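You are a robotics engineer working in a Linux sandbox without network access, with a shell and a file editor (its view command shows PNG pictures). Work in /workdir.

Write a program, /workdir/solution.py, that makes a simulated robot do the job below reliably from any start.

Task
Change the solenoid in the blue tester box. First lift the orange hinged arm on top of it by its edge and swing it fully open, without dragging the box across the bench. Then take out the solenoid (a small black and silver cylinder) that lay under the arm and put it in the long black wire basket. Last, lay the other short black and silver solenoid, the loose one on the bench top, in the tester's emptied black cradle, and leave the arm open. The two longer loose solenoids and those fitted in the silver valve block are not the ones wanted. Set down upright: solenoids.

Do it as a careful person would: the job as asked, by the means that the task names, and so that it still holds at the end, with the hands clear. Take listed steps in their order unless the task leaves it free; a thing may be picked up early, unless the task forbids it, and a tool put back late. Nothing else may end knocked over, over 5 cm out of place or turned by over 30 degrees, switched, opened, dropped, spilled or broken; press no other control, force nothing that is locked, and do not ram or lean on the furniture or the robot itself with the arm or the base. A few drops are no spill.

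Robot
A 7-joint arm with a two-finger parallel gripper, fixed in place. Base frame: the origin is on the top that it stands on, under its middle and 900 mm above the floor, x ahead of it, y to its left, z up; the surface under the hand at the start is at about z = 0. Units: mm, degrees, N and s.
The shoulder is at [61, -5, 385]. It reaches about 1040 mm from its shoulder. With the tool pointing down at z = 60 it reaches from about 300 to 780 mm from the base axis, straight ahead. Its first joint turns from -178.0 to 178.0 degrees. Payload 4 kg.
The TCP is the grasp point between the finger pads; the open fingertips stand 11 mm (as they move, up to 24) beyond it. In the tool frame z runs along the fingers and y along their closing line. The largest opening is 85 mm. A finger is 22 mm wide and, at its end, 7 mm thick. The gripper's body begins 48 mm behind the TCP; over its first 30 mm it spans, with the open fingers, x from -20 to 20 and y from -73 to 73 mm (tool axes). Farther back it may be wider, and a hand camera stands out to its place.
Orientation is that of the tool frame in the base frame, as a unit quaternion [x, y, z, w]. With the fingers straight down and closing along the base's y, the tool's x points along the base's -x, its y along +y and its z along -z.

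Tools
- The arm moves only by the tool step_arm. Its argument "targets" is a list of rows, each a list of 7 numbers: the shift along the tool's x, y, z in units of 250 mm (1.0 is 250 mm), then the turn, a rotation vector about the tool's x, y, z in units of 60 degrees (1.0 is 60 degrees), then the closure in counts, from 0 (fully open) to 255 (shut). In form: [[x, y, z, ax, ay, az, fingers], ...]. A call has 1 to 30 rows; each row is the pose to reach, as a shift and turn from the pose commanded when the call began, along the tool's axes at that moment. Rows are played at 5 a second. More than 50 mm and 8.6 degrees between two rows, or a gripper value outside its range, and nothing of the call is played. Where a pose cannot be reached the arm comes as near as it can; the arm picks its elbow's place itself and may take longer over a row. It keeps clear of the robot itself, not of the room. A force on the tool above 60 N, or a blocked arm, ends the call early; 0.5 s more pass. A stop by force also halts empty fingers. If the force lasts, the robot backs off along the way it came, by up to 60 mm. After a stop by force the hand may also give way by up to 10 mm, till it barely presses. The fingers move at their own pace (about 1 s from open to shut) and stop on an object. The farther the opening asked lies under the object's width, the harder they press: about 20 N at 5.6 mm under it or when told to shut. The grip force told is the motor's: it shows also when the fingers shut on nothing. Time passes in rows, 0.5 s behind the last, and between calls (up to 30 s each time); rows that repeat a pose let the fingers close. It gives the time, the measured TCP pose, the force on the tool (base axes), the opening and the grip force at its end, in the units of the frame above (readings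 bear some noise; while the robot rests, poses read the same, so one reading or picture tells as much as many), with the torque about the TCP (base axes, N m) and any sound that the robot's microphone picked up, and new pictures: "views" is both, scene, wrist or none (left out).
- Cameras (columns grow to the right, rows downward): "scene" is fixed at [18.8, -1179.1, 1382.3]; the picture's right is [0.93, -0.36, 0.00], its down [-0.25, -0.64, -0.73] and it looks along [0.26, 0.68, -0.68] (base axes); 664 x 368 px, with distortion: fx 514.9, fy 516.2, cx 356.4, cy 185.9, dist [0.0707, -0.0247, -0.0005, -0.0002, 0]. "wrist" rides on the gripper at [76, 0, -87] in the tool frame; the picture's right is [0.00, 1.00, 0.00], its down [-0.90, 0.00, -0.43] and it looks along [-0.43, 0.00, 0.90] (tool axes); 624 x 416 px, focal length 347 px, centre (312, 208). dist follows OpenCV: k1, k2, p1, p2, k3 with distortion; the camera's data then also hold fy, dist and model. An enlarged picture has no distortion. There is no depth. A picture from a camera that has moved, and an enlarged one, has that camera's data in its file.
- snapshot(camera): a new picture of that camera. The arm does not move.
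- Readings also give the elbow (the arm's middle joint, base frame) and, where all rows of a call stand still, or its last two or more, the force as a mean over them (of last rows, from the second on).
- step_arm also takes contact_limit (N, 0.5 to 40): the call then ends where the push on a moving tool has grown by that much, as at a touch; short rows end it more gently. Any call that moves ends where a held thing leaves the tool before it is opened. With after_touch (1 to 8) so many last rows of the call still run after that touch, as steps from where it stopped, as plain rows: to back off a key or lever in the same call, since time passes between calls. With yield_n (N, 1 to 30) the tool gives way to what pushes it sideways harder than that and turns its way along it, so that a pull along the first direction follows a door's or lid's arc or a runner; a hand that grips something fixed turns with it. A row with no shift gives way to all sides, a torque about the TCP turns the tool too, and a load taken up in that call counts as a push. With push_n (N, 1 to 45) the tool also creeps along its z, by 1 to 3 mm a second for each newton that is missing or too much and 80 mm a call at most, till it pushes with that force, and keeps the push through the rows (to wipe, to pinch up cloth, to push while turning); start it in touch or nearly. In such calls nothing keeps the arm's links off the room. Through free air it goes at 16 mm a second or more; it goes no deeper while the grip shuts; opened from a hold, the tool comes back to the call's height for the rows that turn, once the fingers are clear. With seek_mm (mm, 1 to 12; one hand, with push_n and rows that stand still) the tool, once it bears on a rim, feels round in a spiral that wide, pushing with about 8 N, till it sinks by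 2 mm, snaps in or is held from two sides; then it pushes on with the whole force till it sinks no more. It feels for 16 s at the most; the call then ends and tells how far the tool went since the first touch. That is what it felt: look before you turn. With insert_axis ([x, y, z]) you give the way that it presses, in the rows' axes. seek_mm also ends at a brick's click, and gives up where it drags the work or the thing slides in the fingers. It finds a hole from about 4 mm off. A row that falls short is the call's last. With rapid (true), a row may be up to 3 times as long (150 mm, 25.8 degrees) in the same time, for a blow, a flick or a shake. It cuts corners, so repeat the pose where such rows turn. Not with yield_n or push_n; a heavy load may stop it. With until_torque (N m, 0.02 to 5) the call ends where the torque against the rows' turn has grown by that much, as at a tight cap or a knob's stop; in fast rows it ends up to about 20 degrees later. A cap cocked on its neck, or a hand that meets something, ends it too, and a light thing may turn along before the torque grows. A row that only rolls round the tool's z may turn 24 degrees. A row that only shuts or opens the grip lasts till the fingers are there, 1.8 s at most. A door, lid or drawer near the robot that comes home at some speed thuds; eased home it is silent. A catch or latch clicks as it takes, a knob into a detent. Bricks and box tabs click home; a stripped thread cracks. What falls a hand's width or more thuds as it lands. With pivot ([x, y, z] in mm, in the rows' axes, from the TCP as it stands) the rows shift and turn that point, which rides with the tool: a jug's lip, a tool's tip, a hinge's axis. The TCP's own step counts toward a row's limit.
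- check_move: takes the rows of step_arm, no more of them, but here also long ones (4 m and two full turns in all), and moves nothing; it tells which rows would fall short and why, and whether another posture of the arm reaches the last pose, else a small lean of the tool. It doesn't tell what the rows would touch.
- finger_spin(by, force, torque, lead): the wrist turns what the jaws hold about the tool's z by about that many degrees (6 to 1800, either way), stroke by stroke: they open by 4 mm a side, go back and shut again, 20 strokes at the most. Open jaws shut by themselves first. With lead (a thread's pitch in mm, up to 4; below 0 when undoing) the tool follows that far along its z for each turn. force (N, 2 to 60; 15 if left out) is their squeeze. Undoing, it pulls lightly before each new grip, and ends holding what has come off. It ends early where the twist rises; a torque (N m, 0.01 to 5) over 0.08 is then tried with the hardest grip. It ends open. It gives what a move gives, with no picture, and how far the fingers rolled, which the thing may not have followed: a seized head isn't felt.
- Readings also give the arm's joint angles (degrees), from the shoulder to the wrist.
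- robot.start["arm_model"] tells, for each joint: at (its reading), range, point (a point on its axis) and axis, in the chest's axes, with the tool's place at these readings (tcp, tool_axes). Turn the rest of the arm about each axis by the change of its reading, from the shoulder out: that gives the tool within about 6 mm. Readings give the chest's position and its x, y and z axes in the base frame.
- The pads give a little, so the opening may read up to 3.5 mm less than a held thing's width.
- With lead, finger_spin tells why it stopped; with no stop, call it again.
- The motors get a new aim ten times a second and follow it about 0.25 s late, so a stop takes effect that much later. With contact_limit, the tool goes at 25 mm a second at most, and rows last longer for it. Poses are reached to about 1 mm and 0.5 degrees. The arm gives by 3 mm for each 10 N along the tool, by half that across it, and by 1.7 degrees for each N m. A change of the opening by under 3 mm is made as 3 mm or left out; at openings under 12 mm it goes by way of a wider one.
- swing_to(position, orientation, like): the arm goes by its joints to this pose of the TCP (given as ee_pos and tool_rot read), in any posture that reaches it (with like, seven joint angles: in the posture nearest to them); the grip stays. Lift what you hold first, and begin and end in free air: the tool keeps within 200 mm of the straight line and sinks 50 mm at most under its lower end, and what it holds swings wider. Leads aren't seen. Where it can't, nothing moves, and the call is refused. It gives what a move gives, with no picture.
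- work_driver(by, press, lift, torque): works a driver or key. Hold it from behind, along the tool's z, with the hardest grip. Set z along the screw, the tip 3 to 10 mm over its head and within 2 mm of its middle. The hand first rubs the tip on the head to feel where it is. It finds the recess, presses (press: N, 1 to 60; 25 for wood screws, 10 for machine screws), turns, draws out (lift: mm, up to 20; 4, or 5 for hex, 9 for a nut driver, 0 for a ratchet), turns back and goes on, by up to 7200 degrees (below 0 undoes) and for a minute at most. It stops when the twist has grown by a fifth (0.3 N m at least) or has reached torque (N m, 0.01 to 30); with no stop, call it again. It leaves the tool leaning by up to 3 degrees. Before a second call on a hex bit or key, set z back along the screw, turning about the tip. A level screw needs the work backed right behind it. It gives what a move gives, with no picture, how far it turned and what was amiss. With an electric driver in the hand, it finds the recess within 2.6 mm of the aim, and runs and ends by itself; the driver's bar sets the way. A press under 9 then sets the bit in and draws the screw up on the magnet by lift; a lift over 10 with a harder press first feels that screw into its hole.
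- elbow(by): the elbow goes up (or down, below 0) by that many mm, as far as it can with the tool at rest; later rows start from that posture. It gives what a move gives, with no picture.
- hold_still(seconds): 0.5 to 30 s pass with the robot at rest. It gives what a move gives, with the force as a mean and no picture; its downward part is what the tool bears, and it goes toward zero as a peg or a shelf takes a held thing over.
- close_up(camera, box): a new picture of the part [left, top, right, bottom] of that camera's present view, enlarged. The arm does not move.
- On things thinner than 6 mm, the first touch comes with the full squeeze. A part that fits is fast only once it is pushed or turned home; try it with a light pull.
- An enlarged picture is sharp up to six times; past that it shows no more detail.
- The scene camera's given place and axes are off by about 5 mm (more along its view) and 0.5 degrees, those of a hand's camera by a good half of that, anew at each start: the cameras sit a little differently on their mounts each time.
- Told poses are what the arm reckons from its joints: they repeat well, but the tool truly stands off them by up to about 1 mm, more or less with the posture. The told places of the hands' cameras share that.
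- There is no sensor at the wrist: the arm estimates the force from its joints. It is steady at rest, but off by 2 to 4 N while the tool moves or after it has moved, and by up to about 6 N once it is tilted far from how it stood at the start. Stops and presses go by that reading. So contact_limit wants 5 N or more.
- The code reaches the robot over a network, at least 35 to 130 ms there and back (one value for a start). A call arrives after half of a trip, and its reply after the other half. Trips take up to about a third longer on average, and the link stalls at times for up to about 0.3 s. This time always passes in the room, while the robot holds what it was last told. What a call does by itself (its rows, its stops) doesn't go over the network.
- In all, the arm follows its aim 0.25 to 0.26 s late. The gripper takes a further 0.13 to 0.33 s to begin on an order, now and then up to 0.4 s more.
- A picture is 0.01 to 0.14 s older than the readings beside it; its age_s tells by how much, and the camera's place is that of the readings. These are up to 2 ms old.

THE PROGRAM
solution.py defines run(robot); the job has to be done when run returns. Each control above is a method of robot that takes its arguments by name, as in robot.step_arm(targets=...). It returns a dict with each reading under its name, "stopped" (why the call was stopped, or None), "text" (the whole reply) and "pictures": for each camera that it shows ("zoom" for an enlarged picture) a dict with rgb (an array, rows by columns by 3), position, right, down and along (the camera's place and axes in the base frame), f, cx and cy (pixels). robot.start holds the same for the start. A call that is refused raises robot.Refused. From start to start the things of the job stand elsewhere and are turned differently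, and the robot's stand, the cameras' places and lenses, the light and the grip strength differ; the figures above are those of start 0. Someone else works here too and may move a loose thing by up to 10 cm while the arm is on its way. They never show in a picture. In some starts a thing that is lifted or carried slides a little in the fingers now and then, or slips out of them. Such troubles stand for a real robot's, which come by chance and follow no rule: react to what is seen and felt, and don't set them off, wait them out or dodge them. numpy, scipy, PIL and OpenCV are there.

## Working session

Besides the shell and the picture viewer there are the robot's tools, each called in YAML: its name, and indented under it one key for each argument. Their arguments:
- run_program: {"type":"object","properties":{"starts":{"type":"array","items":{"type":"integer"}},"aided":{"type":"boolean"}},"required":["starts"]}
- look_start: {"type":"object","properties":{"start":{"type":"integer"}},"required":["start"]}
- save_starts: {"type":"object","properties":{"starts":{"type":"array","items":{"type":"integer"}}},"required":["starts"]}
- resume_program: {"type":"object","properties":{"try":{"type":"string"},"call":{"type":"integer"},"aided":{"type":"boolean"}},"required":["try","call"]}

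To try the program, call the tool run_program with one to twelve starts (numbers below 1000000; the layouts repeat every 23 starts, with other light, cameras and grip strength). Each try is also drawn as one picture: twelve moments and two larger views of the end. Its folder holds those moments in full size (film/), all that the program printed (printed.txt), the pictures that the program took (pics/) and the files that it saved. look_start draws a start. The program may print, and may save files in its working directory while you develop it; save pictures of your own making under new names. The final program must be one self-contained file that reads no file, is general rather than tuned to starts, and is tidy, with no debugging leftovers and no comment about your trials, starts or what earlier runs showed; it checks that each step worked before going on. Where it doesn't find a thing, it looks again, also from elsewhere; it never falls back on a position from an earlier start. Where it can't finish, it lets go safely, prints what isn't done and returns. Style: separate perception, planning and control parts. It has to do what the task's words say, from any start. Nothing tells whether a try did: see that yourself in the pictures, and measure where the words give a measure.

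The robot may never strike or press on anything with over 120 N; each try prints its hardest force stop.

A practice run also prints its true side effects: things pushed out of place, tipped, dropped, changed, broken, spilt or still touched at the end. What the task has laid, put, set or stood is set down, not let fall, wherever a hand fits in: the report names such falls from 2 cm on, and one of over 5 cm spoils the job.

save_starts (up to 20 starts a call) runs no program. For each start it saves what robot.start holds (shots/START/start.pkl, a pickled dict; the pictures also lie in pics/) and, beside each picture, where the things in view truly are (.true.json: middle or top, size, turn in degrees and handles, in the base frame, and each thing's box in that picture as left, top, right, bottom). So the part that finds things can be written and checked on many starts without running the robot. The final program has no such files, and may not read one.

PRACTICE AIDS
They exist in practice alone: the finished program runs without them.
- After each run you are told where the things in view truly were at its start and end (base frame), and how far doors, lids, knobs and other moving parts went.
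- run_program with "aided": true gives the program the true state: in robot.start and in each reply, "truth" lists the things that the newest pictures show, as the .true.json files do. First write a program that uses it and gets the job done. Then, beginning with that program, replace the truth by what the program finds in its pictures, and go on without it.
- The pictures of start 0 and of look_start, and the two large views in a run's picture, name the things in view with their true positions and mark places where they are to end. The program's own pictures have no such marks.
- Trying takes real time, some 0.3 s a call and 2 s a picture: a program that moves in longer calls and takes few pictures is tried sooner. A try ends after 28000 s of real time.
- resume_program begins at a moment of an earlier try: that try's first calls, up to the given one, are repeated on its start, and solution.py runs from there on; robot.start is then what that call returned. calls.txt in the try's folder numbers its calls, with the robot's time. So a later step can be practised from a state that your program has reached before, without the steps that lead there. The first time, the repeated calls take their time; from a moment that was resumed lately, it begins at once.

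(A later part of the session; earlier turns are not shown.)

run_program:
  starts: [1,5,15,16,11,14,22,2]
  aided: true

```text
start 1: the program ran to its end; ended at 160 s after 75 calls; force stops 0; side effects: none; picture: runs/040_start1/film.png
truly, at the start (base frame, mm): probe arm middle [526.0, 74.0, 115.0], turned to 0.1 degrees (shut -9.0, open 106.0); spare solenoid middle [515.0, 51.0, 94.0], turned -45.0 degrees; mesh basket top [868.0, -75.0, 5.0], turned -57.0 degrees; lock-up solenoid middle [219.0, -417.0, 16.0], turned -57.0 degrees; tester cradle top [509.0, 57.0, 79.0], turned -45.0 degrees; solenoid tester middle [509.0, 57.0, 60.0], turned -45.0 degrees; steel parts dish middle [438.0, -170.0, 21.0], turned -45.0 degrees; test key middle [509.0, -57.0, 35.0], slid to -0.0 (shut 0.0, open 2.0); tester on key middle [480.0, -29.0, 35.0], slid to -0.0 (shut 0.0, open 2.0); servo cover middle [339.0, -85.0, 6.0], turned -45.0 degrees; spacer sleeve middle [659.0, -364.0, 4.0], turned -45.0 degrees; valve body bolt middle [708.0, -300.0, 4.0], turned 175.0 degrees; valve body bolt middle [703.0, -314.0, 4.0], turned 178.0 degrees; valve body bolt middle [700.0, -334.0, 4.0], turned -156.0 degrees; valve body bolt middle [701.0, -346.0, 4.0], turned 176.0 degrees
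truly, at the end (base frame, mm): probe arm middle [564.0, 112.0, 152.0], turned to 106.0 degrees (shut -9.0, open 106.0); spare solenoid middle [830.0, -20.0, 19.0], turned -57.0 degrees; mesh basket top [868.0, -75.0, 5.0], turned -57.0 degrees; lock-up solenoid middle [219.0, -417.0, 16.0], turned -57.0 degrees; tester cradle top [509.0, 57.0, 79.0], turned -45.0 degrees; solenoid tester middle [509.0, 57.0, 60.0], turned -45.0 degrees; mesh basket middle [868.0, -75.0, 72.0], turned -57.0 degrees; valve body bolt middle [708.0, -300.0, 4.0], turned 175.0 degrees; valve body bolt middle [703.0, -314.0, 4.0], turned 178.0 degrees; valve body bolt middle [700.0, -334.0, 4.0], turned -156.0 degrees; valve body bolt middle [701.0, -346.0, 4.0], turned 176.0 degrees; solenoid tester plug middle [688.0, 292.0, 200.0], turned -45.0 degrees; filter cover middle [1201.0, -331.0, 263.0], turned -51.0 degrees
truly, parts that move: probe arm turns from -9 (shut) to 106 (open) degrees: 0.1 at the start, 0.1 to 106 on the way, 106 at the end; test key slides from 0 (shut) to 2 (open) mm: -0 at the start, -0 to -0 on the way, -0 at the end; tester on key slides from 0 (shut) to 2 (open) mm: -0 at the start, -0 to -0 on the way, -0 at the end
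Trying again: the old solenoid cannot be set down upright with this hold.
Done: the old solenoid is in the basket, the new one in the cradle, and the orange arm is open.
rss 283.496

start 5: the program ran to its end; ended at 138 s after 68 calls; force stops 0; side effects: none; picture: runs/040_start5/film.png
truly, at the start (base frame, mm): probe arm middle [455.0, 215.0, 115.0], turned to 0.1 degrees (shut -9.0, open 106.0); spare solenoid middle [444.0, 192.0, 94.0], turned -45.0 degrees; mesh basket top [875.0, 51.0, 5.0], turned -42.0 degrees; lock-up solenoid middle [350.0, -166.0, 16.0], turned -55.0 degrees; tester cradle top [438.0, 198.0, 79.0], turned -45.0 degrees; solenoid tester middle [438.0, 198.0, 60.0], turned -45.0 degrees; steel parts dish middle [368.0, -28.0, 21.0], turned -45.0 degrees; test key middle [438.0, 84.0, 35.0], slid to -0.0 (shut 0.0, open 2.0); tester on key middle [410.0, 113.0, 35.0], slid to -0.0 (shut 0.0, open 2.0)
truly, at the end (base frame, mm): probe arm middle [494.0, 254.0, 152.0], turned to 106.0 degrees (shut -9.0, open 106.0); spare solenoid middle [826.0, 94.0, 19.0], turned -43.0 degrees; mesh basket top [875.0, 51.0, 5.0], turned -42.0 degrees; lock-up solenoid middle [350.0, -166.0, 16.0], turned -55.0 degrees; tester cradle top [438.0, 198.0, 79.0], turned -45.0 degrees; solenoid tester middle [438.0, 198.0, 60.0], turned -45.0 degrees; mesh basket middle [875.0, 51.0, 72.0], turned -42.0 degrees; filter cover middle [1130.0, -189.0, 263.0], turned -51.0 degrees; valve body bolt middle [637.0, -158.0, 4.0], turned 175.0 degrees; valve body bolt middle [632.0, -173.0, 4.0], turned 178.0 degrees; valve body bolt middle [629.0, -193.0, 4.0], turned -156.0 degrees; valve body bolt middle [631.0, -204.0, 4.0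], turned 176.0 degrees
truly, parts that move: probe arm turns from -9 (shut) to 106 (open) degrees: 0.1 at the start, 0.1 to 106 on the way, 106 at the end; test key slides from 0 (shut) to 2 (open) mm: -0 at the start, -0 to -0 on the way, -0 at the end; tester on key slides from 0 (shut) to 2 (open) mm: -0 at the start, -0 to -0 on the way, -0 at the end; bath heat key slides from 0 (shut) to 2 (open) mm: -0 at the start, -0 to -0 on the way, -0 at the end; bath start key slides from 0 (shut) to 2 (open) mm: -0 at the start, -0 to -0 on the way, -0 at the end
Trying again: the fingers met something beside the old solenoid.
Done: the old solenoid is in the basket, the new one in the cradle, and the orange arm is open.
rss 283.284

start 15: the program ran to its end; ended at 155 s after 73 calls; force stops 0; side effects: none; picture: runs/040_start15/film.png
truly, at the start (base frame, mm): probe arm middle [526.0, 74.0, 115.0], turned to 0.1 degrees (shut -9.0, open 106.0); spare solenoid middle [515.0, 51.0, 94.0], turned -45.0 degrees; lock-up solenoid middle [148.0, -318.0, 16.0], turned 2.0 degrees; tester cradle top [509.0, 57.0, 79.0], turned -45.0 degrees; solenoid tester middle [509.0, 57.0, 60.0], turned -45.0 degrees; bath lid middle [276.0, 361.0, 205.0], turned -45.0 degrees; ultrasonic bath plug middle [490.0, 490.0, 270.0], turned -45.0 degrees; ultrasonic bath middle [276.0, 361.0, 93.0], turned -45.0 degrees; bath heat key middle [280.0, 224.0, 45.0], slid to -0.0 (shut 0.0, open 2.0); bath start key middle [252.0, 252.0, 45.0], slid to -0.0 (shut 0.0, open 2.0); ultrasonic bath cord middle [447.0, 474.0, 68.0]; solenoid tester plug middle [688.0, 292.0, 200.0], turned -45.0 degrees; lid middle [205.0, 629.0, 216.0], turned -45.0 degrees
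truly, at the end (base frame, mm): probe arm middle [564.0, 112.0, 152.0], turned to 106.0 degrees (shut -9.0, open 106.0); spare solenoid middle [848.0, -39.0, 19.0], turned -62.0 degrees; mesh basket top [875.0, -100.0, 5.0], turned 120.0 degrees; lock-up solenoid middle [148.0, -318.0, 16.0], turned 2.0 degrees; tester cradle top [509.0, 57.0, 79.0], turned -45.0 degrees; solenoid tester middle [509.0, 57.0, 60.0], turned -45.0 degrees; mesh basket middle [875.0, -100.0, 72.0], turned 120.0 degrees; valve body bolt middle [708.0, -300.0, 4.0], turned 175.0 degrees; valve body bolt middle [703.0, -314.0, 4.0], turned 178.0 degrees; valve body bolt middle [699.0, -334.0, 4.0], turned -156.0 degrees; valve body bolt middle [701.0, -346.0, 4.0], turned 176.0 degrees; test key middle [509.0, -57.0, 35.0], slid to -0.0 (shut 0.0, open 2.0); filter cover middle [1201.0, -331.0, 263.0], turned -51.0 degrees; solenoid tester plug middle [688.0, 292.0, 200.0], turned -45.0 degrees
truly, parts that move: probe arm turns from -9 (shut) to 106 (open) degrees: 0.1 at the start, 0.1 to 106 on the way, 106 at the end; bath heat key slides from 0 (shut) to 2 (open) mm: -0 at the start, -0 to -0 on the way, -0 at the end; bath start key slides from 0 (shut) to 2 (open) mm: -0 at the start, -0 to -0 on the way, -0 at the end; tester on key slides from 0 (shut) to 2 (open) mm: -0 at the start, -0 to -0 on the way, -0 at the end; test key slides from 0 (shut) to 2 (open) mm: -0 at the start, -0 to -0 on the way, -0 at the end
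Trying again: the old solenoid cannot be set down upright with this hold.
Done: the old solenoid is in the basket, the new one in the cradle, and the orange arm is open.
rss 285.016

start 16: the program ran to its end; ended at 228 s after 100 calls; force stops 0; side effects: none; picture: runs/040_start16/film.png
truly, at the start (base frame, mm): probe arm middle [456.0, 144.0, 115.0], turned to 0.1 degrees (shut -9.0, open 106.0); spare solenoid middle [444.0, 121.0, 94.0], turned -45.0 degrees; mesh basket top [898.0, -28.0, 5.0], turned -46.0 degrees; lock-up solenoid middle [269.0, -396.0, 16.0], turned -16.0 degrees; tester cradle top [438.0, 127.0, 79.0], turned -45.0 degrees; solenoid tester middle [438.0, 127.0, 60.0], turned -45.0 degrees; bath lid middle [205.0, 431.0, 205.0], turned -45.0 degrees; solenoid tester plug middle [617.0, 363.0, 200.0], turned -45.0 degrees; ultrasonic bath middle [205.0, 431.0, 93.0], turned -45.0 degrees; ultrasonic bath cord middle [376.0, 544.0, 68.0]; solenoid tester cord middle [558.0, 299.0, 38.0]; funnel middle [170.0, 85.0, 63.0], turned -45.0 degrees
truly, at the end (base frame, mm): probe arm middle [494.0, 183.0, 152.0], turned to 106.0 degrees (shut -9.0, open 106.0); spare solenoid middle [864.0, 26.0, 19.0], turned 136.0 degrees; mesh basket top [898.0, -28.0, 5.0], turned -46.0 degrees; lock-up solenoid middle [269.0, -396.0, 16.0], turned -16.0 degrees; tester cradle top [438.0, 127.0, 79.0], turned -45.0 degrees; solenoid tester middle [438.0, 127.0, 60.0], turned -45.0 degrees; mesh basket middle [898.0, -28.0, 72.0], turned -46.0 degrees; filter cover middle [1130.0, -260.0, 263.0], turned -51.0 degrees
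truly, parts that move: probe arm turns from -9 (shut) to 106 (open) degrees: 0.1 at the start, 0.1 to 106 on the way, 106 at the end; tester on key slides from 0 (shut) to 2 (open) mm: -0 at the start, -0 to -0 on the way, -0 at the end; test key slides from 0 (shut) to 2 (open) mm: -0 at the start, -0 to -0 on the way, -0 at the end
Done: the old solenoid is in the basket, the new one in the cradle, and the orange arm is open.
rss 364.828

start 11: the program ran to its end; ended at 165 s after 78 calls; force stops 0; side effects: none; picture: runs/040_start11/film.png
truly, at the start (base frame, mm): probe arm middle [526.0, 74.0, 115.0], turned to 0.1 degrees (shut -9.0, open 106.0); spare solenoid middle [515.0, 51.0, 94.0], turned -45.0 degrees; lock-up solenoid middle [346.0, -534.0, 16.0], turned -33.0 degrees; tester cradle top [509.0, 57.0, 79.0], turned -45.0 degrees; solenoid tester middle [509.0, 57.0, 60.0], turned -45.0 degrees; steel parts dish middle [438.0, -170.0, 21.0], turned -45.0 degrees
truly, at the end (base frame, mm): probe arm middle [564.0, 112.0, 152.0], turned to 106.0 degrees (shut -9.0, open 106.0); spare solenoid middle [849.0, 1.0, 19.0], turned -62.0 degrees; mesh basket top [880.0, -60.0, 5.0], turned -61.0 degrees; lock-up solenoid middle [346.0, -534.0, 16.0], turned -33.0 degrees; tester cradle top [509.0, 57.0, 79.0], turned -45.0 degrees; solenoid tester middle [509.0, 57.0, 60.0], turned -45.0 degrees; mesh basket middle [880.0, -60.0, 72.0], turned -61.0 degrees; valve body bolt middle [708.0, -300.0, 4.0], turned 175.0 degrees; valve body bolt middle [703.0, -314.0, 4.0], turned 178.0 degrees; solenoid tester plug middle [688.0, 292.0, 200.0], turned -45.0 degrees; filter cover middle [1201.0, -331.0, 263.0], turned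 -51.0 degrees
truly, parts that move: probe arm turns from -9 (shut) to 106 (open) degrees: 0.1 at the start, 0.1 to 106 on the way, 106 at the end; tester on key slides from 0 (shut) to 2 (open) mm: -0 at the start, -0 to -0 on the way, -0 at the end; test key slides from 0 (shut) to 2 (open) mm: -0 at the start, -0 to -0 on the way, -0 at the end
Trying again: the old solenoid cannot be set down upright with this hold.
Done: the old solenoid is in the basket, the new one in the cradle, and the orange arm is open.
rss 283.42

start 14: the program ran to its end; ended at 238 s after 103 calls; force stops 0; side effects: none; picture: runs/040_start14/film.png
truly, at the start (base frame, mm): probe arm middle [526.0, 74.0, 115.0], turned to 0.1 degrees (shut -9.0, open 106.0); spare solenoid middle [515.0, 51.0, 94.0], turned -45.0 degrees; mesh basket top [875.0, -109.0, 5.0], turned 104.0 degrees; lock-up solenoid middle [421.0, -365.0, 16.0], turned 90.0 degrees; tester cradle top [509.0, 57.0, 79.0], turned -45.0 degrees; solenoid tester middle [509.0, 57.0, 60.0], turned -45.0 degrees; steel parts dish middle [438.0, -170.0, 21.0], turned -45.0 degrees
truly, at the end (base frame, mm): probe arm middle [564.0, 112.0, 152.0], turned to 106.0 degrees (shut -9.0, open 106.0); spare solenoid middle [868.0, -50.0, 19.0], turned 106.0 degrees; mesh basket top [875.0, -109.0, 5.0], turned 104.0 degrees; lock-up solenoid middle [421.0, -365.0, 16.0], turned 90.0 degrees; tester cradle top [509.0, 57.0, 79.0], turned -45.0 degrees; solenoid tester middle [509.0, 57.0, 60.0], turned -45.0 degrees; mesh basket middle [875.0, -109.0, 72.0], turned 104.0 degrees; valve body bolt middle [708.0, -300.0, 4.0], turned 175.0 degrees; valve body bolt middle [703.0, -314.0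, 4.0], turned 178.0 degrees; valve body bolt middle [700.0, -334.0, 4.0], turned -156.0 degrees; valve body bolt middle [701.0, -346.0, 4.0], turned 176.0 degrees; filter cover middle [1201.0, -331.0, 263.0], turned -51.0 degrees; spacer sleeve middle [659.0, -364.0, 4.0], turned -45.0 degrees; test key middle [509.0, -57.0, 35.0], slid to -0.0 (shut 0.0, open 2.0); solenoid tester plug middle [688.0, 292.0, 200.0], turned -45.0 degrees
truly, parts that move: probe arm turns from -9 (shut) to 106 (open) degrees: 0.1 at the start, 0.1 to 106 on the way, 106 at the end; tester on key slides from 0 (shut) to 2 (open) mm: -0 at the start, -0 to -0 on the way, -0 at the end; test key slides from 0 (shut) to 2 (open) mm: -0 at the start, -0 to -0 on the way, -0 at the end
Done: the old solenoid is in the basket, the new one in the cradle, and the orange arm is open.
rss 367.532

start 22: the program ran to its end; ended at 192 s after 84 calls; force stops 0; side effects: none; picture: runs/040_start22/film.png
truly, at the start (base frame, mm): probe arm middle [370.0, 474.0, 115.0], turned to 0.1 degrees (shut -9.0, open 106.0); spare solenoid middle [378.0, 450.0, 94.0], turned 0.0 degrees; mesh basket top [779.0, 474.0, 5.0], turned -171.0 degrees; lock-up solenoid middle [367.0, 100.0, 16.0], turned -127.0 degrees; tester cradle top [370.0, 450.0, 79.0], turned 0.0 degrees; solenoid tester middle [370.0, 450.0, 60.0], turned 0.0 degrees; tester on key middle [410.0, 369.0, 35.0], slid to -0.0 (shut 0.0, open 2.0); test key middle [450.0, 369.0, 35.0], slid to -0.0 (shut 0.0, open 2.0)
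truly, at the end (base frame, mm): probe arm middle [370.0, 528.0, 152.0], turned to 106.0 degrees (shut -9.0, open 106.0); spare solenoid middle [673.0, 438.0, 15.0], turned 2.0 degrees; mesh basket top [779.0, 474.0, 5.0], turned -171.0 degrees; lock-up solenoid middle [367.0, 100.0, 16.0], turned -127.0 degrees; tester cradle top [370.0, 450.0, 79.0], turned 0.0 degrees; solenoid tester middle [370.0, 450.0, 60.0], turned 0.0 degrees; mesh basket middle [779.0, 474.0, 72.0], turned -171.0 degrees; valve body bolt middle [763.0, 339.0, 4.0], turned -140.0 degrees; valve body bolt middle [769.0, 325.0, 4.0], turned -137.0 degrees; valve body bolt middle [781.0, 308.0, 4.0], turned -111.0 degrees; valve body bolt middle [790.0, 301.0, 4.0], turned -139.0 degrees; spacer sleeve middle [773.0, 259.0, 4.0], turned 0.0 degrees; test key middle [450.0, 369.0, 35.0], slid to -0.0 (shut 0.0, open 2.0); ring pliers middle [878.0, 194.0, 6.0], turned 0.0 degrees; pliers handle middle [926.0, 181.0, 6.0], turned to -0.0 degrees (shut 0.0, open 24.0); tester on key middle [410.0, 369.0, 35.0], slid to -0.0 (shut 0.0, open 2.0)
truly, parts that move: probe arm turns from -9 (shut) to 106 (open) degrees: 0.1 at the start, 0.1 to 106 on the way, 106 at the end; tester on key slides from 0 (shut) to 2 (open) mm: -0 at the start, -0 to -0 on the way, -0 at the end; test key slides from 0 (shut) to 2 (open) mm: -0 at the start, -0 to -0 on the way, -0 at the end; bath heat key slides from 0 (shut) to 2 (open) mm: -0 at the start, -0 to -0 on the way, -0 at the end; bath start key slides from 0 (shut) to 2 (open) mm: -0 at the start, -0 to -0 on the way, -0 at the end; pump hub bush slides from 0 (shut) to 15 (open) mm: 0 at the start, 0 to 0 on the way, 0 at the end; pliers handle turns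 from 0 (shut) to 24 (open) degrees: -0 at the start, -0 to -0 on the way, -0 at the end
Trying again: the old solenoid cannot be set down upright with this hold.
Trying again: the solenoid slipped out of the fingers.
Trying again: the solenoid slipped out of the fingers.
Not done: turn the old solenoid upright (it lies in the basket where the hand cannot take it).
rss 285.444

start 2: the program ran to its end; ended at 222 s after 99 calls; force stops 0; side effects: none; picture: runs/040_start2/film.png
truly, at the start (base frame, mm): probe arm middle [526.0, 74.0, 115.0], turned to 0.1 degrees (shut -9.0, open 106.0); spare solenoid middle [515.0, 51.0, 94.0], turned -45.0 degrees; mesh basket top [920.0, -75.0, 5.0], turned -38.0 degrees; lock-up solenoid middle [302.0, -225.0, 16.0], turned 80.0 degrees; tester cradle top [509.0, 57.0, 79.0], turned -45.0 degrees; solenoid tester middle [509.0, 57.0, 60.0], turned -45.0 degrees; test key middle [509.0, -57.0, 35.0], slid to -0.0 (shut 0.0, open 2.0); tester on key middle [480.0, -29.0, 35.0], slid to -0.0 (shut 0.0, open 2.0); solenoid tester plug middle [688.0, 292.0, 200.0], turned -45.0 degrees; steel parts dish middle [438.0, -170.0, 21.0], turned -45.0 degrees; solenoid tester cord middle [628.0, 229.0, 38.0]; servo cover middle [339.0, -85.0, 6.0], turned -45.0 degrees; funnel middle [240.0, 14.0, 63.0], turned -45.0 degrees
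truly, at the end (base frame, mm): probe arm middle [564.0, 112.0, 152.0], turned to 106.0 degrees (shut -9.0, open 106.0); spare solenoid middle [869.0, -32.0, 19.0], turned 140.0 degrees; mesh basket top [919.0, -76.0, 5.0], turned -37.0 degrees; lock-up solenoid middle [302.0, -225.0, 16.0], turned 80.0 degrees; tester cradle top [509.0, 57.0, 79.0], turned -45.0 degrees; solenoid tester middle [509.0, 57.0, 60.0], turned -45.0 degrees; mesh basket middle [919.0, -76.0, 72.0], turned -37.0 degrees; valve body bolt middle [708.0, -300.0, 4.0], turned 175.0 degrees; valve body bolt middle [703.0, -314.0, 4.0], turned 178.0 degrees; filter cover middle [1201.0, -331.0, 263.0], turned -51.0 degrees; valve body bolt middle [700.0, -334.0, 4.0], turned -156.0 degrees; solenoid tester plug middle [688.0, 292.0, 200.0], turned -45.0 degrees; valve body bolt middle [701.0, -346.0, 4.0], turned 176.0 degrees; test key middle [509.0, -57.0, 35.0], slid to -0.0 (shut 0.0, open 2.0)
truly, parts that move: probe arm turns from -9 (shut) to 106 (open) degrees: 0.1 at the start, 0.1 to 106 on the way, 106 at the end; test key slides from 0 (shut) to 2 (open) mm: -0 at the start, -0 to -0 on the way, -0 at the end; tester on key slides from 0 (shut) to 2 (open) mm: -0 at the start, -0 to -0 on the way, -0 at the end; bath heat key slides from 0 (shut) to 2 (open) mm: -0 at the start, -0 to -0 on the way, -0 at the end; bath start key slides from 0 (shut) to 2 (open) mm: -0 at the start, -0 to -0 on the way, -0 at the end
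Done: the old solenoid is in the basket, the new one in the cradle, and the orange arm is open.
rss 364.728
```

```bash
cd /workdir/dev; ls; python build.py final; wc /workdir/solution.py; grep -n DEBUG /workdir/solution.py | head; cat build.py
```

```text
area.py
bak
bench.py
bshow.py
build.py
calls.py
cres.pkl
data.pkl
dbg.py
dropb.py
ds.py
dump.py
e1.py
e2.py
e3.py
e4.py
e5.py
e6.py
e7.py
e8.py
e9.py
ed.py
extreme.py
fuzz.py
kin0.py
labels.pkl
lg.py
lib0.py
m2.py
mkbench.py
mkdata.py
mont.py
near.py
o1.py
o1.txt
o2.txt
old_p4_sol.py
p0_head.py
p1_view.py
p2_tester.py
p3_basket.py
p4_sol.bak
p4_sol.py
p5_plan.py
p6_control.py
p7_job.py
res.py
roll30.py
s.sh
t1.py
t10.py
t11.py
t12.py
t13.py
t14.py
t15.py
t2.py
t20.py
t21.py
t22.py
t23.py
t24.py
t25.py
t26.py
t27.py
t28.py
t29.py
t3.py
t30.py
t31.py
t32.py
t33.py
t34.py
t35.py
t36.py
t37.py
t38.py
t39.py
t4.py
t40.py
t41.py
t42.py
t43.py
t44.py
t45.py
t46.py
t47.py
t48.py
t49.py
t5.py
t50.py
t51.py
t52.py
t53.py
t54.py
t6.py
t60.py
t61.py
t62.py
t63.py
t64.py
t65.py
t66.py
t67.py
t68.py
t69.py
t7.py
t70.py
t71.py
t72.py
t73.py
t74.py
t75.py
t76.py
t77.py
t8.py
t9.py
util.py
x_collect.py
x_deep.py
x_drop.py
2120 lines
  2120  12154 108091 /workdir/solution.py
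import sys,re
src=''.join(open('/workdir/dev/'+f).read() for f in ('p0_head.py','p1_view.py','p2_tester.py','p3_basket.py','p4_sol.py','p5_plan.py','p6_control.py','p7_job.py'))
if 'final' in sys.argv: src=''.join(l for l in src.splitlines(True) if 'DEBUG' not in l)
else: src+=open('/workdir/dev/dbg.py').read()
for extra in sys.argv[1:]:
    if extra.endswith('.py'): src+=open('/workdir/dev/'+extra).read()
compile(src,'s','exec'); open('/workdir/solution.py','w').write(src); print(len(src.splitlines()),'lines')
```

```bash
cd /workdir; sed -n 1,420p solution.py
```

```text
"""Change the solenoid in the blue tester box.

The file has five parts: geometry and part shapes, perception, planning, control, and the job.
Units are mm, degrees and N, in the robot's base frame unless a name says otherwise.
"""
import contextlib
import functools
import itertools
from dataclasses import dataclass, replace

import cv2
import numpy as np
from scipy.optimize import least_squares
from scipy.spatial.transform import Rotation

# ======================================================================================
# Geometry and part shapes
# ======================================================================================

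X, Y, UP = np.eye(3)


def unit(vector):
    vector = np.asarray(vector, float)
    return vector / max(np.linalg.norm(vector), 1e-9)


def heading(degrees):
    return np.stack([np.cos(np.radians(degrees)), np.sin(np.radians(degrees)), np.zeros_like(degrees)], -1)


def azimuth(vector):
    return np.degrees(np.arctan2(vector[1], vector[0]))


def wrap(degrees, period=360.0):
    return (degrees + period / 2) % period - period / 2


def turn(axis, degrees):
    return Rotation.from_rotvec(unit(axis) * degrees, degrees=True).as_matrix()


def pointing_down(yaw):
    """Tool orientation with the fingers straight down and the tool's x along this heading."""
    return np.column_stack([heading(yaw), heading(yaw - 90), -UP])


def angle_between(first, second):
    return np.degrees(Rotation.from_matrix(first.T @ second).magnitude())


def lattice(*axes):
    return np.stack(np.meshgrid(*axes, indexing="ij"), -1).reshape(-1, len(axes)).astype(float)


def disc(centre, radius, step):
    """Points that fill a level disc, from its middle outwards."""
    span = np.arange(-(radius // step), radius // step + 1) * step
    offsets = lattice(span, span, [0])
    distances = np.linalg.norm(offsets, axis=1)
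    return centre + offsets[np.argsort(distances, kind="stable")[:(distances <= radius).sum()]]


def corners(box):
    """Of a box given as [low corner, high corner]."""
    return lattice(*np.transpose(box))


def mirrored(*boxes):
    """The boxes and their mirror images in y."""
    return np.vstack([boxes, np.sort(np.multiply(boxes, [1, -1, 1]), axis=1)])


@dataclass(frozen=True)
class Pose:
    """A frame: its origin p and its axes as the columns of R."""
    p: np.ndarray
    R: np.ndarray

    @staticmethod
    def flat(x, y, yaw, z=0.0):
        return Pose(np.array([x, y, z], float), turn(UP, yaw))

    @property
    def yaw(self):
        return azimuth(self.R[:, 0])

    def to_world(self, points):
        return np.asarray(points, float) @ self.R.T + self.p

    def to_local(self, points):
        return (np.asarray(points, float) - self.p) @ self.R

    def __mul__(self, other):
        return Pose(self.to_world(other.p), self.R @ other.R)

    def inverse(self):
        return Pose(-self.p @ self.R, self.R.T)

    def moved(self, shift):
        return Pose(self.p + shift, self.R)

    def at_height(self, z):
        return Pose(np.array([self.p[0], self.p[1], z]), self.R)

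    def turned(self, axis, degrees):
        """Turned about one of its own axes."""
        return Pose(self.p, self.R @ turn(axis, degrees))


WORLD = Pose.flat(0, 0, 0)


def is_near(first, second, mm, degrees):
    return np.linalg.norm(first.p - second.p) < mm and angle_between(first.R, second.R) < degrees


class Tester:
    """Origin on the bench under the cradle's middle, x along the hinge, y towards the hinge."""
    HALF_LENGTH, HALF_DEPTH, TOP = 110.0, 80.0, 75.0
    BASE_HALF_LENGTH, BASE_HALF_DEPTH, CRADLE_FLOOR = 55.0, 35.0, 79.0
    RAIL_HALF_LENGTH = 50.0
    HINGE = np.array([0.0, 65.0, 113.0])
    ARM_HALF_WIDTH, ARM_LENGTH, ARM_HALF_THICKNESS, ARM_BEVEL, ARM_OPEN = 45.0, 81.0, 3.0, 0.6, 106.0
    KEEP_OUT = (((-1, 112), (-84, 83), 76), ((-1, 56), (-36, 36), 80),     # (|x|, y, top): the box, the cradle's base,
                ((-1, 51), (-21, -15), 87.5), ((-1, 51), (15, 21), 87.5),  # its rails,
                ((44, 58), (45, 83), 122),                                 # the hinge's brackets,
                ((78, 92), (13, 40), 108), ((58, 88), (40, 68), 116))      # the test leads

    @classmethod
    def arm_points(cls, points, angle):
        """Points of the arm (across, out from the hinge, above its mid-plane) at an opening angle."""
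        return (np.asarray(points, float) * [1, -1, 1]) @ turn([-1, 0, 0], angle).T + cls.HINGE


class Basket:
    """Origin on the bench under its middle, x along it. Sizes are to the middle of its frame wires."""
    HALF_LENGTH, HALF_WIDTH, RIM, FLOOR_RING, WIRE = 180.5, 48.5, 139.0, 3.0, 2.5
    FLOOR = 4.5


@dataclass(frozen=True)
class Solenoid:
    """Origin on the axis under the connector block, x towards the nozzle's tip, z towards the block.

    It is upright when it lies with the block on top."""
    name: str
    back: float
    tip: float
    necks: tuple  # (from, to, radius) of the nozzle's narrow stretches
    RADIUS, FRONT, DISC_RADIUS, NOZZLE_RADIUS, BLOCK_LENGTH = 12.0, 6.6, 10.4, 5.2, 10.0
    BLOCK = np.array([(-5.0, -7.3, 9.2), (5.0, 7.3, 16.6)])
    GOLD_BARS = mirrored([(-4.8, 2.6, 16.6), (3.0, 5.6, 19.0)])
    COPPER_TABS = mirrored([(-5.9, 7.8, 7.9), (-4.1, 9.0, 13.9)])

    @property
    def length(self):
        return self.tip - self.back

    @property
    def middle(self):
        return np.array([(self.tip + self.back) / 2, 0.0, 0.0])

    def depth_below_origin(self, axes):
        """How far its lowest point lies under its origin, for each orientation."""
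        up = axes[..., 2, :]
        rims = [radius * np.sqrt(np.maximum(1 - up[..., 0] ** 2, 0)) - x * up[..., 0]
                for x, radius in ((self.back, self.RADIUS), (self.FRONT - 1, self.RADIUS), (self.tip, self.NOZZLE_RADIUS))]
        connector = np.vstack([corners(box) for box in (self.BLOCK, *self.GOLD_BARS)])
        return np.maximum.reduce(rims + [(-up @ connector.T).max(-1)])


OLD = Solenoid("old solenoid", -28.6, 22.7, ((12.0, 18.0, 3.2),))
NEW = Solenoid("new solenoid", -30.3, 24.2, ((9.5, 12.7, 3.6), (18.5, 21.7, 3.6)))


def roll_of(pose):
    """How far a lying solenoid is rolled about its axis from upright."""
    return np.degrees(np.arctan2(pose.R[2, 1], pose.R[2, 2]))


def pitch_of(pose):
    """How far its nozzle points down."""
    return np.degrees(np.arcsin(np.clip(-pose.R[2, 0], -1, 1)))


def tilt_of(pose):
    return np.degrees(np.arccos(np.clip(pose.R[2, 2], -1, 1)))


def stands_on_end(pose):
    return pitch_of(pose) < -65


class Hand:
    """The gripper and its camera in the tool frame."""
    WIDEST = 85.0
    FIELD_OF_VIEW = (0.85, 0.56)  # tangents of the half angles

    @staticmethod
    def fingertip(opening):
        """How far beyond the TCP the fingers end; they swing on links, so this grows as they shut."""
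        return np.sqrt(57.15 ** 2 - (opening / 2 - 5.5) ** 2) - 32.6

    @staticmethod
    def counts(opening):
        return int(np.clip(round((85.3 - opening) / 0.335), 0, 255))

    @classmethod
    def fingers(cls, opening):
        """Boxes round the moving parts: (n, [low corner, high corner], 3)."""
        gap, tip = opening / 2, cls.fingertip(opening)
        return mirrored([(-11, gap, tip - 38), (11, gap + 7, tip)], [(-11, gap, tip - 45), (11, gap + 13, tip - 6)],
                        [(-14, gap, -35), (14, gap + 27, tip - 33)], [(-20, 0, -82), (20, 63 + 0.12 * opening, -35)])

    @classmethod
    def boxes(cls, opening):
        palm, plug = [(-15, -42, -102), (15, 42, -50)], [(-54, -14, -121), (-31, 14, -84)]
        camera = [[(66, -13, -115), (98, 13, -84)], [(38, -5, -127), (72, 5, -111)], [(55, -5, -127), (72, 5, -104)]]
        wrist = [[(34, -46, -163), (78, 46, -139)], [(-46, -46, -260), (46, 46, -190)]]
        barrel = [[(-x, -y, -190), (x, y, -102)] for x, y in ((38, 13), (34, 24), (26, 33), (15, 38))]
        return np.vstack([cls.fingers(opening), [palm, plug, *camera, *wrist, *barrel]])


# ======================================================================================
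# Perception
# ======================================================================================

FIT_ERRORS = (ArithmeticError, LookupError, ValueError, cv2.error)  # from a picture that shows nothing to fit to


class WhiteBalance:
    """Takes out a camera's colour cast, judged from a wide picture that shows mostly the grey bench and wall."""
    LAMPLIT_GREY = np.array([1.06, 1.0, 0.9])

    def __init__(self, picture):
        colours = picture["rgb"].reshape(-1, 3) + 1.0
        darker, lighter = np.percentile(colours[:, 1], (15, 85))
        colours = colours[(colours[:, 1] >= darker) & (colours[:, 1] <= lighter)]
        self.gains = self.LAMPLIT_GREY / np.median(colours / colours[:, 1:2], 0)

    def __call__(self, picture):
        glare = (picture["rgb"].min(2, keepdims=True) / 255) ** 8  # which stays white
        rgb = picture["rgb"] * (self.gains + (1 - self.gains) * glare)
        return {**picture, "rgb": np.minimum(np.round(rgb), 255).astype(np.uint8)}


class View:
    """A picture with its camera. `error` corrects the told camera pose (shift, rotation vector)."""

    def __init__(self, picture, error=np.zeros(6), hand=None):
        self.picture, self.hand = picture, hand
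        self.rgb = picture["rgb"]
        told = np.column_stack([picture["right"], picture["down"], picture["along"]])
        self.camera = (Pose(np.array(picture["position"], float), told)
                       * Pose(error[:3], Rotation.from_rotvec(error[3:], degrees=True).as_matrix()))
        self.focal = np.array([picture["f"], picture.get("fy", picture["f"])])
        self.centre = np.array([picture["cx"], picture["cy"]]) - 0.5
        self.distortion = np.array(picture.get("dist", np.zeros(5)), float)
        self.size = np.array(self.rgb.shape[1::-1])

    def project(self, points):
        local = self.camera.to_local(points)
        xy = np.clip(local[..., :2] / np.maximum(local[..., 2:], 1.0), -1.3, 1.3)
        if self.distortion.any():
            k1, k2, p1, p2, k3 = self.distortion
            x, y = xy[..., 0], xy[..., 1]
            r2 = x * x + y * y
            gain = 1 + r2 * (k1 + r2 * (k2 + r2 * k3))
            xy = np.stack([x * gain + 2 * p1 * x * y + p2 * (r2 + 2 * x * x),
                           y * gain + p1 * (r2 + 2 * y * y) + 2 * p2 * x * y], -1)
        return xy * self.focal + self.centre

    def on_level(self, pixel, z):
        """Where the ray through a pixel meets the level plane at height z."""
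        xy = ((np.asarray(pixel, float) - self.centre) / self.focal).reshape(1, 1, 2)
        ray = self.camera.R @ np.append(cv2.undistortPoints(xy, np.eye(3), self.distortion).ravel(), 1.0)
        return self.camera.p + ray * (z - self.camera.p[2]) / min(ray[2], -1e-3)

    def pixels_per_mm(self, point):
        return self.focal[0] / max(self.camera.to_local(point)[2], 1.0)

    def free_mask(self):
        """1 where the picture shows the room, 0 where the robot's own hand may be in the way."""
        mask = np.ones(self.rgb.shape[:2], np.uint8)
        for corners in self.hand or ():
            if self.camera.to_local(corners)[:, 2].min() > 10:
                cv2.fillConvexPoly(mask, cv2.convexHull(self.project(corners).astype(np.int32)), 0)
        return mask.astype(np.float32)

    def brightness(self):
        """Log brightness, so that differences are contrasts; NaN where the hand is in the way."""
        return np.where(self.free_mask() > 0, np.log(self.rgb.astype(np.float32).mean(2) + 12), np.float32("nan"))


def sample(image, pixels, outside=0.0):
    """Interpolated image values at pixel positions of any shape."""
    flat = np.asarray(pixels, np.float32).reshape(-1, 2)
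    count = len(flat)
    padded = np.zeros((-(-count // 1024) * 1024, 2), np.float32)
    padded[:count] = flat
    values = cv2.remap(image, padded.reshape(-1, 1024, 2), None, cv2.INTER_LINEAR,
                       borderMode=cv2.BORDER_CONSTANT, borderValue=(outside,) * 4)
    return values.reshape((-1,) + image.shape[2:])[:count].reshape(np.shape(pixels)[:-1] + image.shape[2:])


def blur(image, sigma):
    return cv2.GaussianBlur(image, (0, 0), max(sigma, 0.3))


def ramp(value, low, high):
    return np.clip((value - low) / (high - low), 0, 1).astype(np.float32)


def place_flat(points, poses):
    """Model points (n, 3) carried to each of the level poses (m, [x, y, yaw]): (m, n, 3)."""
    cos, sin = np.cos(np.radians(poses[:, 2:3])), np.sin(np.radians(poses[:, 2:3]))
    x, y, z = points.T
    return np.stack([poses[:, :1] + cos * x - sin * y, poses[:, 1:2] + sin * x + cos * y,
                     np.broadcast_to(z, (len(poses), len(z)))], -1)


def climb(score, start, steps, rounds):
    """Pattern search for the highest score; `score` takes a batch of parameter rows."""
    best, steps = np.array(start, float), np.array(steps, float)
    moves = lattice(*[(0, -1, 1) if step else (0,) for step in steps])
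    for _ in range(rounds):
        for _ in range(8):
            scores = score(best + moves * steps)
            choice = int(np.argmax(scores))
            if choice == 0:
                break
            best = best + moves[choice] * steps
        steps = steps / 2
    return best, float(scores.max())


def evolve(score, start, spread, rounds, count=60):
    """Cross-entropy search for the highest score, for many coupled parameters; `score` takes a batch of rows."""
    random = np.random.default_rng(0)
    best = mean = np.array(start, float)
    covariance = np.diag(np.square(spread))
    for _ in range(rounds):
        rows = np.vstack([best, random.multivariate_normal(mean, covariance, count)])
        scores = score(rows)
        elite = rows[np.argsort(-scores)[:count // 6]]
        covariance = 0.45 * covariance + 0.4 * (elite - mean).T @ (elite - mean) / len(elite)
        best, mean = elite[0], elite.mean(0)
    return best, float(scores.max())


def distinct_peaks(rows, scores, spacing, count):
    """The best-scoring parameter rows, no two of them within `spacing` in every parameter."""
    peaks, scores = [], np.array(scores, float)
    while len(peaks) < count and np.isfinite(scores).any():
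        peaks.append(rows[np.argmax(scores)])
        scores[(np.abs(rows - peaks[-1]) < spacing).all(1)] = -np.inf
    return peaks


# ---- the tester -----------------------------------------------------------------------

def orange_map(view):
    red, green, blue = blur(view.rgb.astype(np.float32), 0.7).transpose(2, 0, 1)
    return (ramp((red - blue) / (red + blue + 20), 0.16, 0.26) * ramp((red - green) / (red + green + 20), 0.07, 0.12)
            * ramp((green - blue) / (red + 20), 0.04, 0.10))


def blue_map(view):
    red, _, blue = blur(view.rgb.astype(np.float32), 1.0).transpose(2, 0, 1)
    return ramp((blue - red) / (blue + red + 20), 0.06, 0.14)


def rectangle_outline(half_x, half_y, z, step):
    along_x = np.linspace(-half_x, half_x, int(2 * half_x / step) + 1)
    along_y = np.linspace(-half_y, half_y, int(2 * half_y / step) + 1)
    return np.vstack([lattice(along_x, (-half_y, half_y), [z]), lattice((-half_x, half_x), along_y, [z])])


def find_tester(view):
    """Rough pose of the tester, as a shut orange plate on a blue box; None if it is not seen."""
    orange, blue = orange_map(view), blue_map(view)
    painted = np.maximum(orange, blue)
    plate = Tester.arm_points(lattice(np.linspace(-40, 40, 7), np.linspace(8, 73, 6), [3]), 0)
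    rim = rectangle_outline(Tester.HALF_LENGTH - 7, Tester.HALF_DEPTH - 7, Tester.TOP, 12)
    beyond = [rectangle_outline(Tester.HALF_LENGTH + 10, Tester.HALF_DEPTH + 10, z, 12) for z in (0, Tester.TOP)]

    def score(poses):
        seen = lambda image, points: sample(image, view.project(place_flat(points, poses)))
        spill = np.minimum(seen(blue, beyond[0]), seen(blue, beyond[1])).mean(1)
        return (seen(orange, plate).mean(1) + seen(painted, rim).mean(1) + seen(blue, rim).mean(1)) / 3 - spill

    best, best_score = None, 0.62
    count, _, stats, middles = cv2.connectedComponentsWithStats((orange > 0.5).astype(np.uint8))
    for index in range(1, count):
        middle = view.on_level(middles[index], Tester.HINGE[2])
        if not 1200 < stats[index, cv2.CC_STAT_AREA] / view.pixels_per_mm(middle) ** 2 < 14000:
            continue
        guesses = np.array([[*(middle - plate[:, 1].mean() * heading(yaw + 90))[:2], yaw] for yaw in range(0, 360, 5)])
        found, value = climb(score, guesses[np.argmax(score(guesses))], (4, 4, 3), 3)
        if value > best_score:
            best, best_score = Pose.flat(*found), value
    return best


def arm_edges(view, tester, angle):
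    """The side and free edges of the orange arm that form its outline in a view: (start, end) pairs."""
    eye = tester.to_local(view.camera.p)
    half, length, thick = np.array([Tester.ARM_HALF_WIDTH, Tester.ARM_LENGTH, Tester.ARM_HALF_THICKNESS]) - Tester.ARM_BEVEL
    edges = []
    for start, end, outward in (((-half, 14), (-half, length - 4), (-1, 0)), ((half, 14), (half, length - 4), (1, 0)),
                                ((-half + 4, length), (-16, length), (0, 1)), ((16, length), (half - 4, length), (0, 1))):
        origin, tip = Tester.arm_points([(*start, 0), (*np.add(start, outward), 0)], angle)
        level = -thick if (eye - origin) @ (tip - origin) > 0 else thick
        edges.append(Tester.arm_points([(*start, level), (*end, level)], angle))
    return edges


def trace_arm(view, tester, reach):
```

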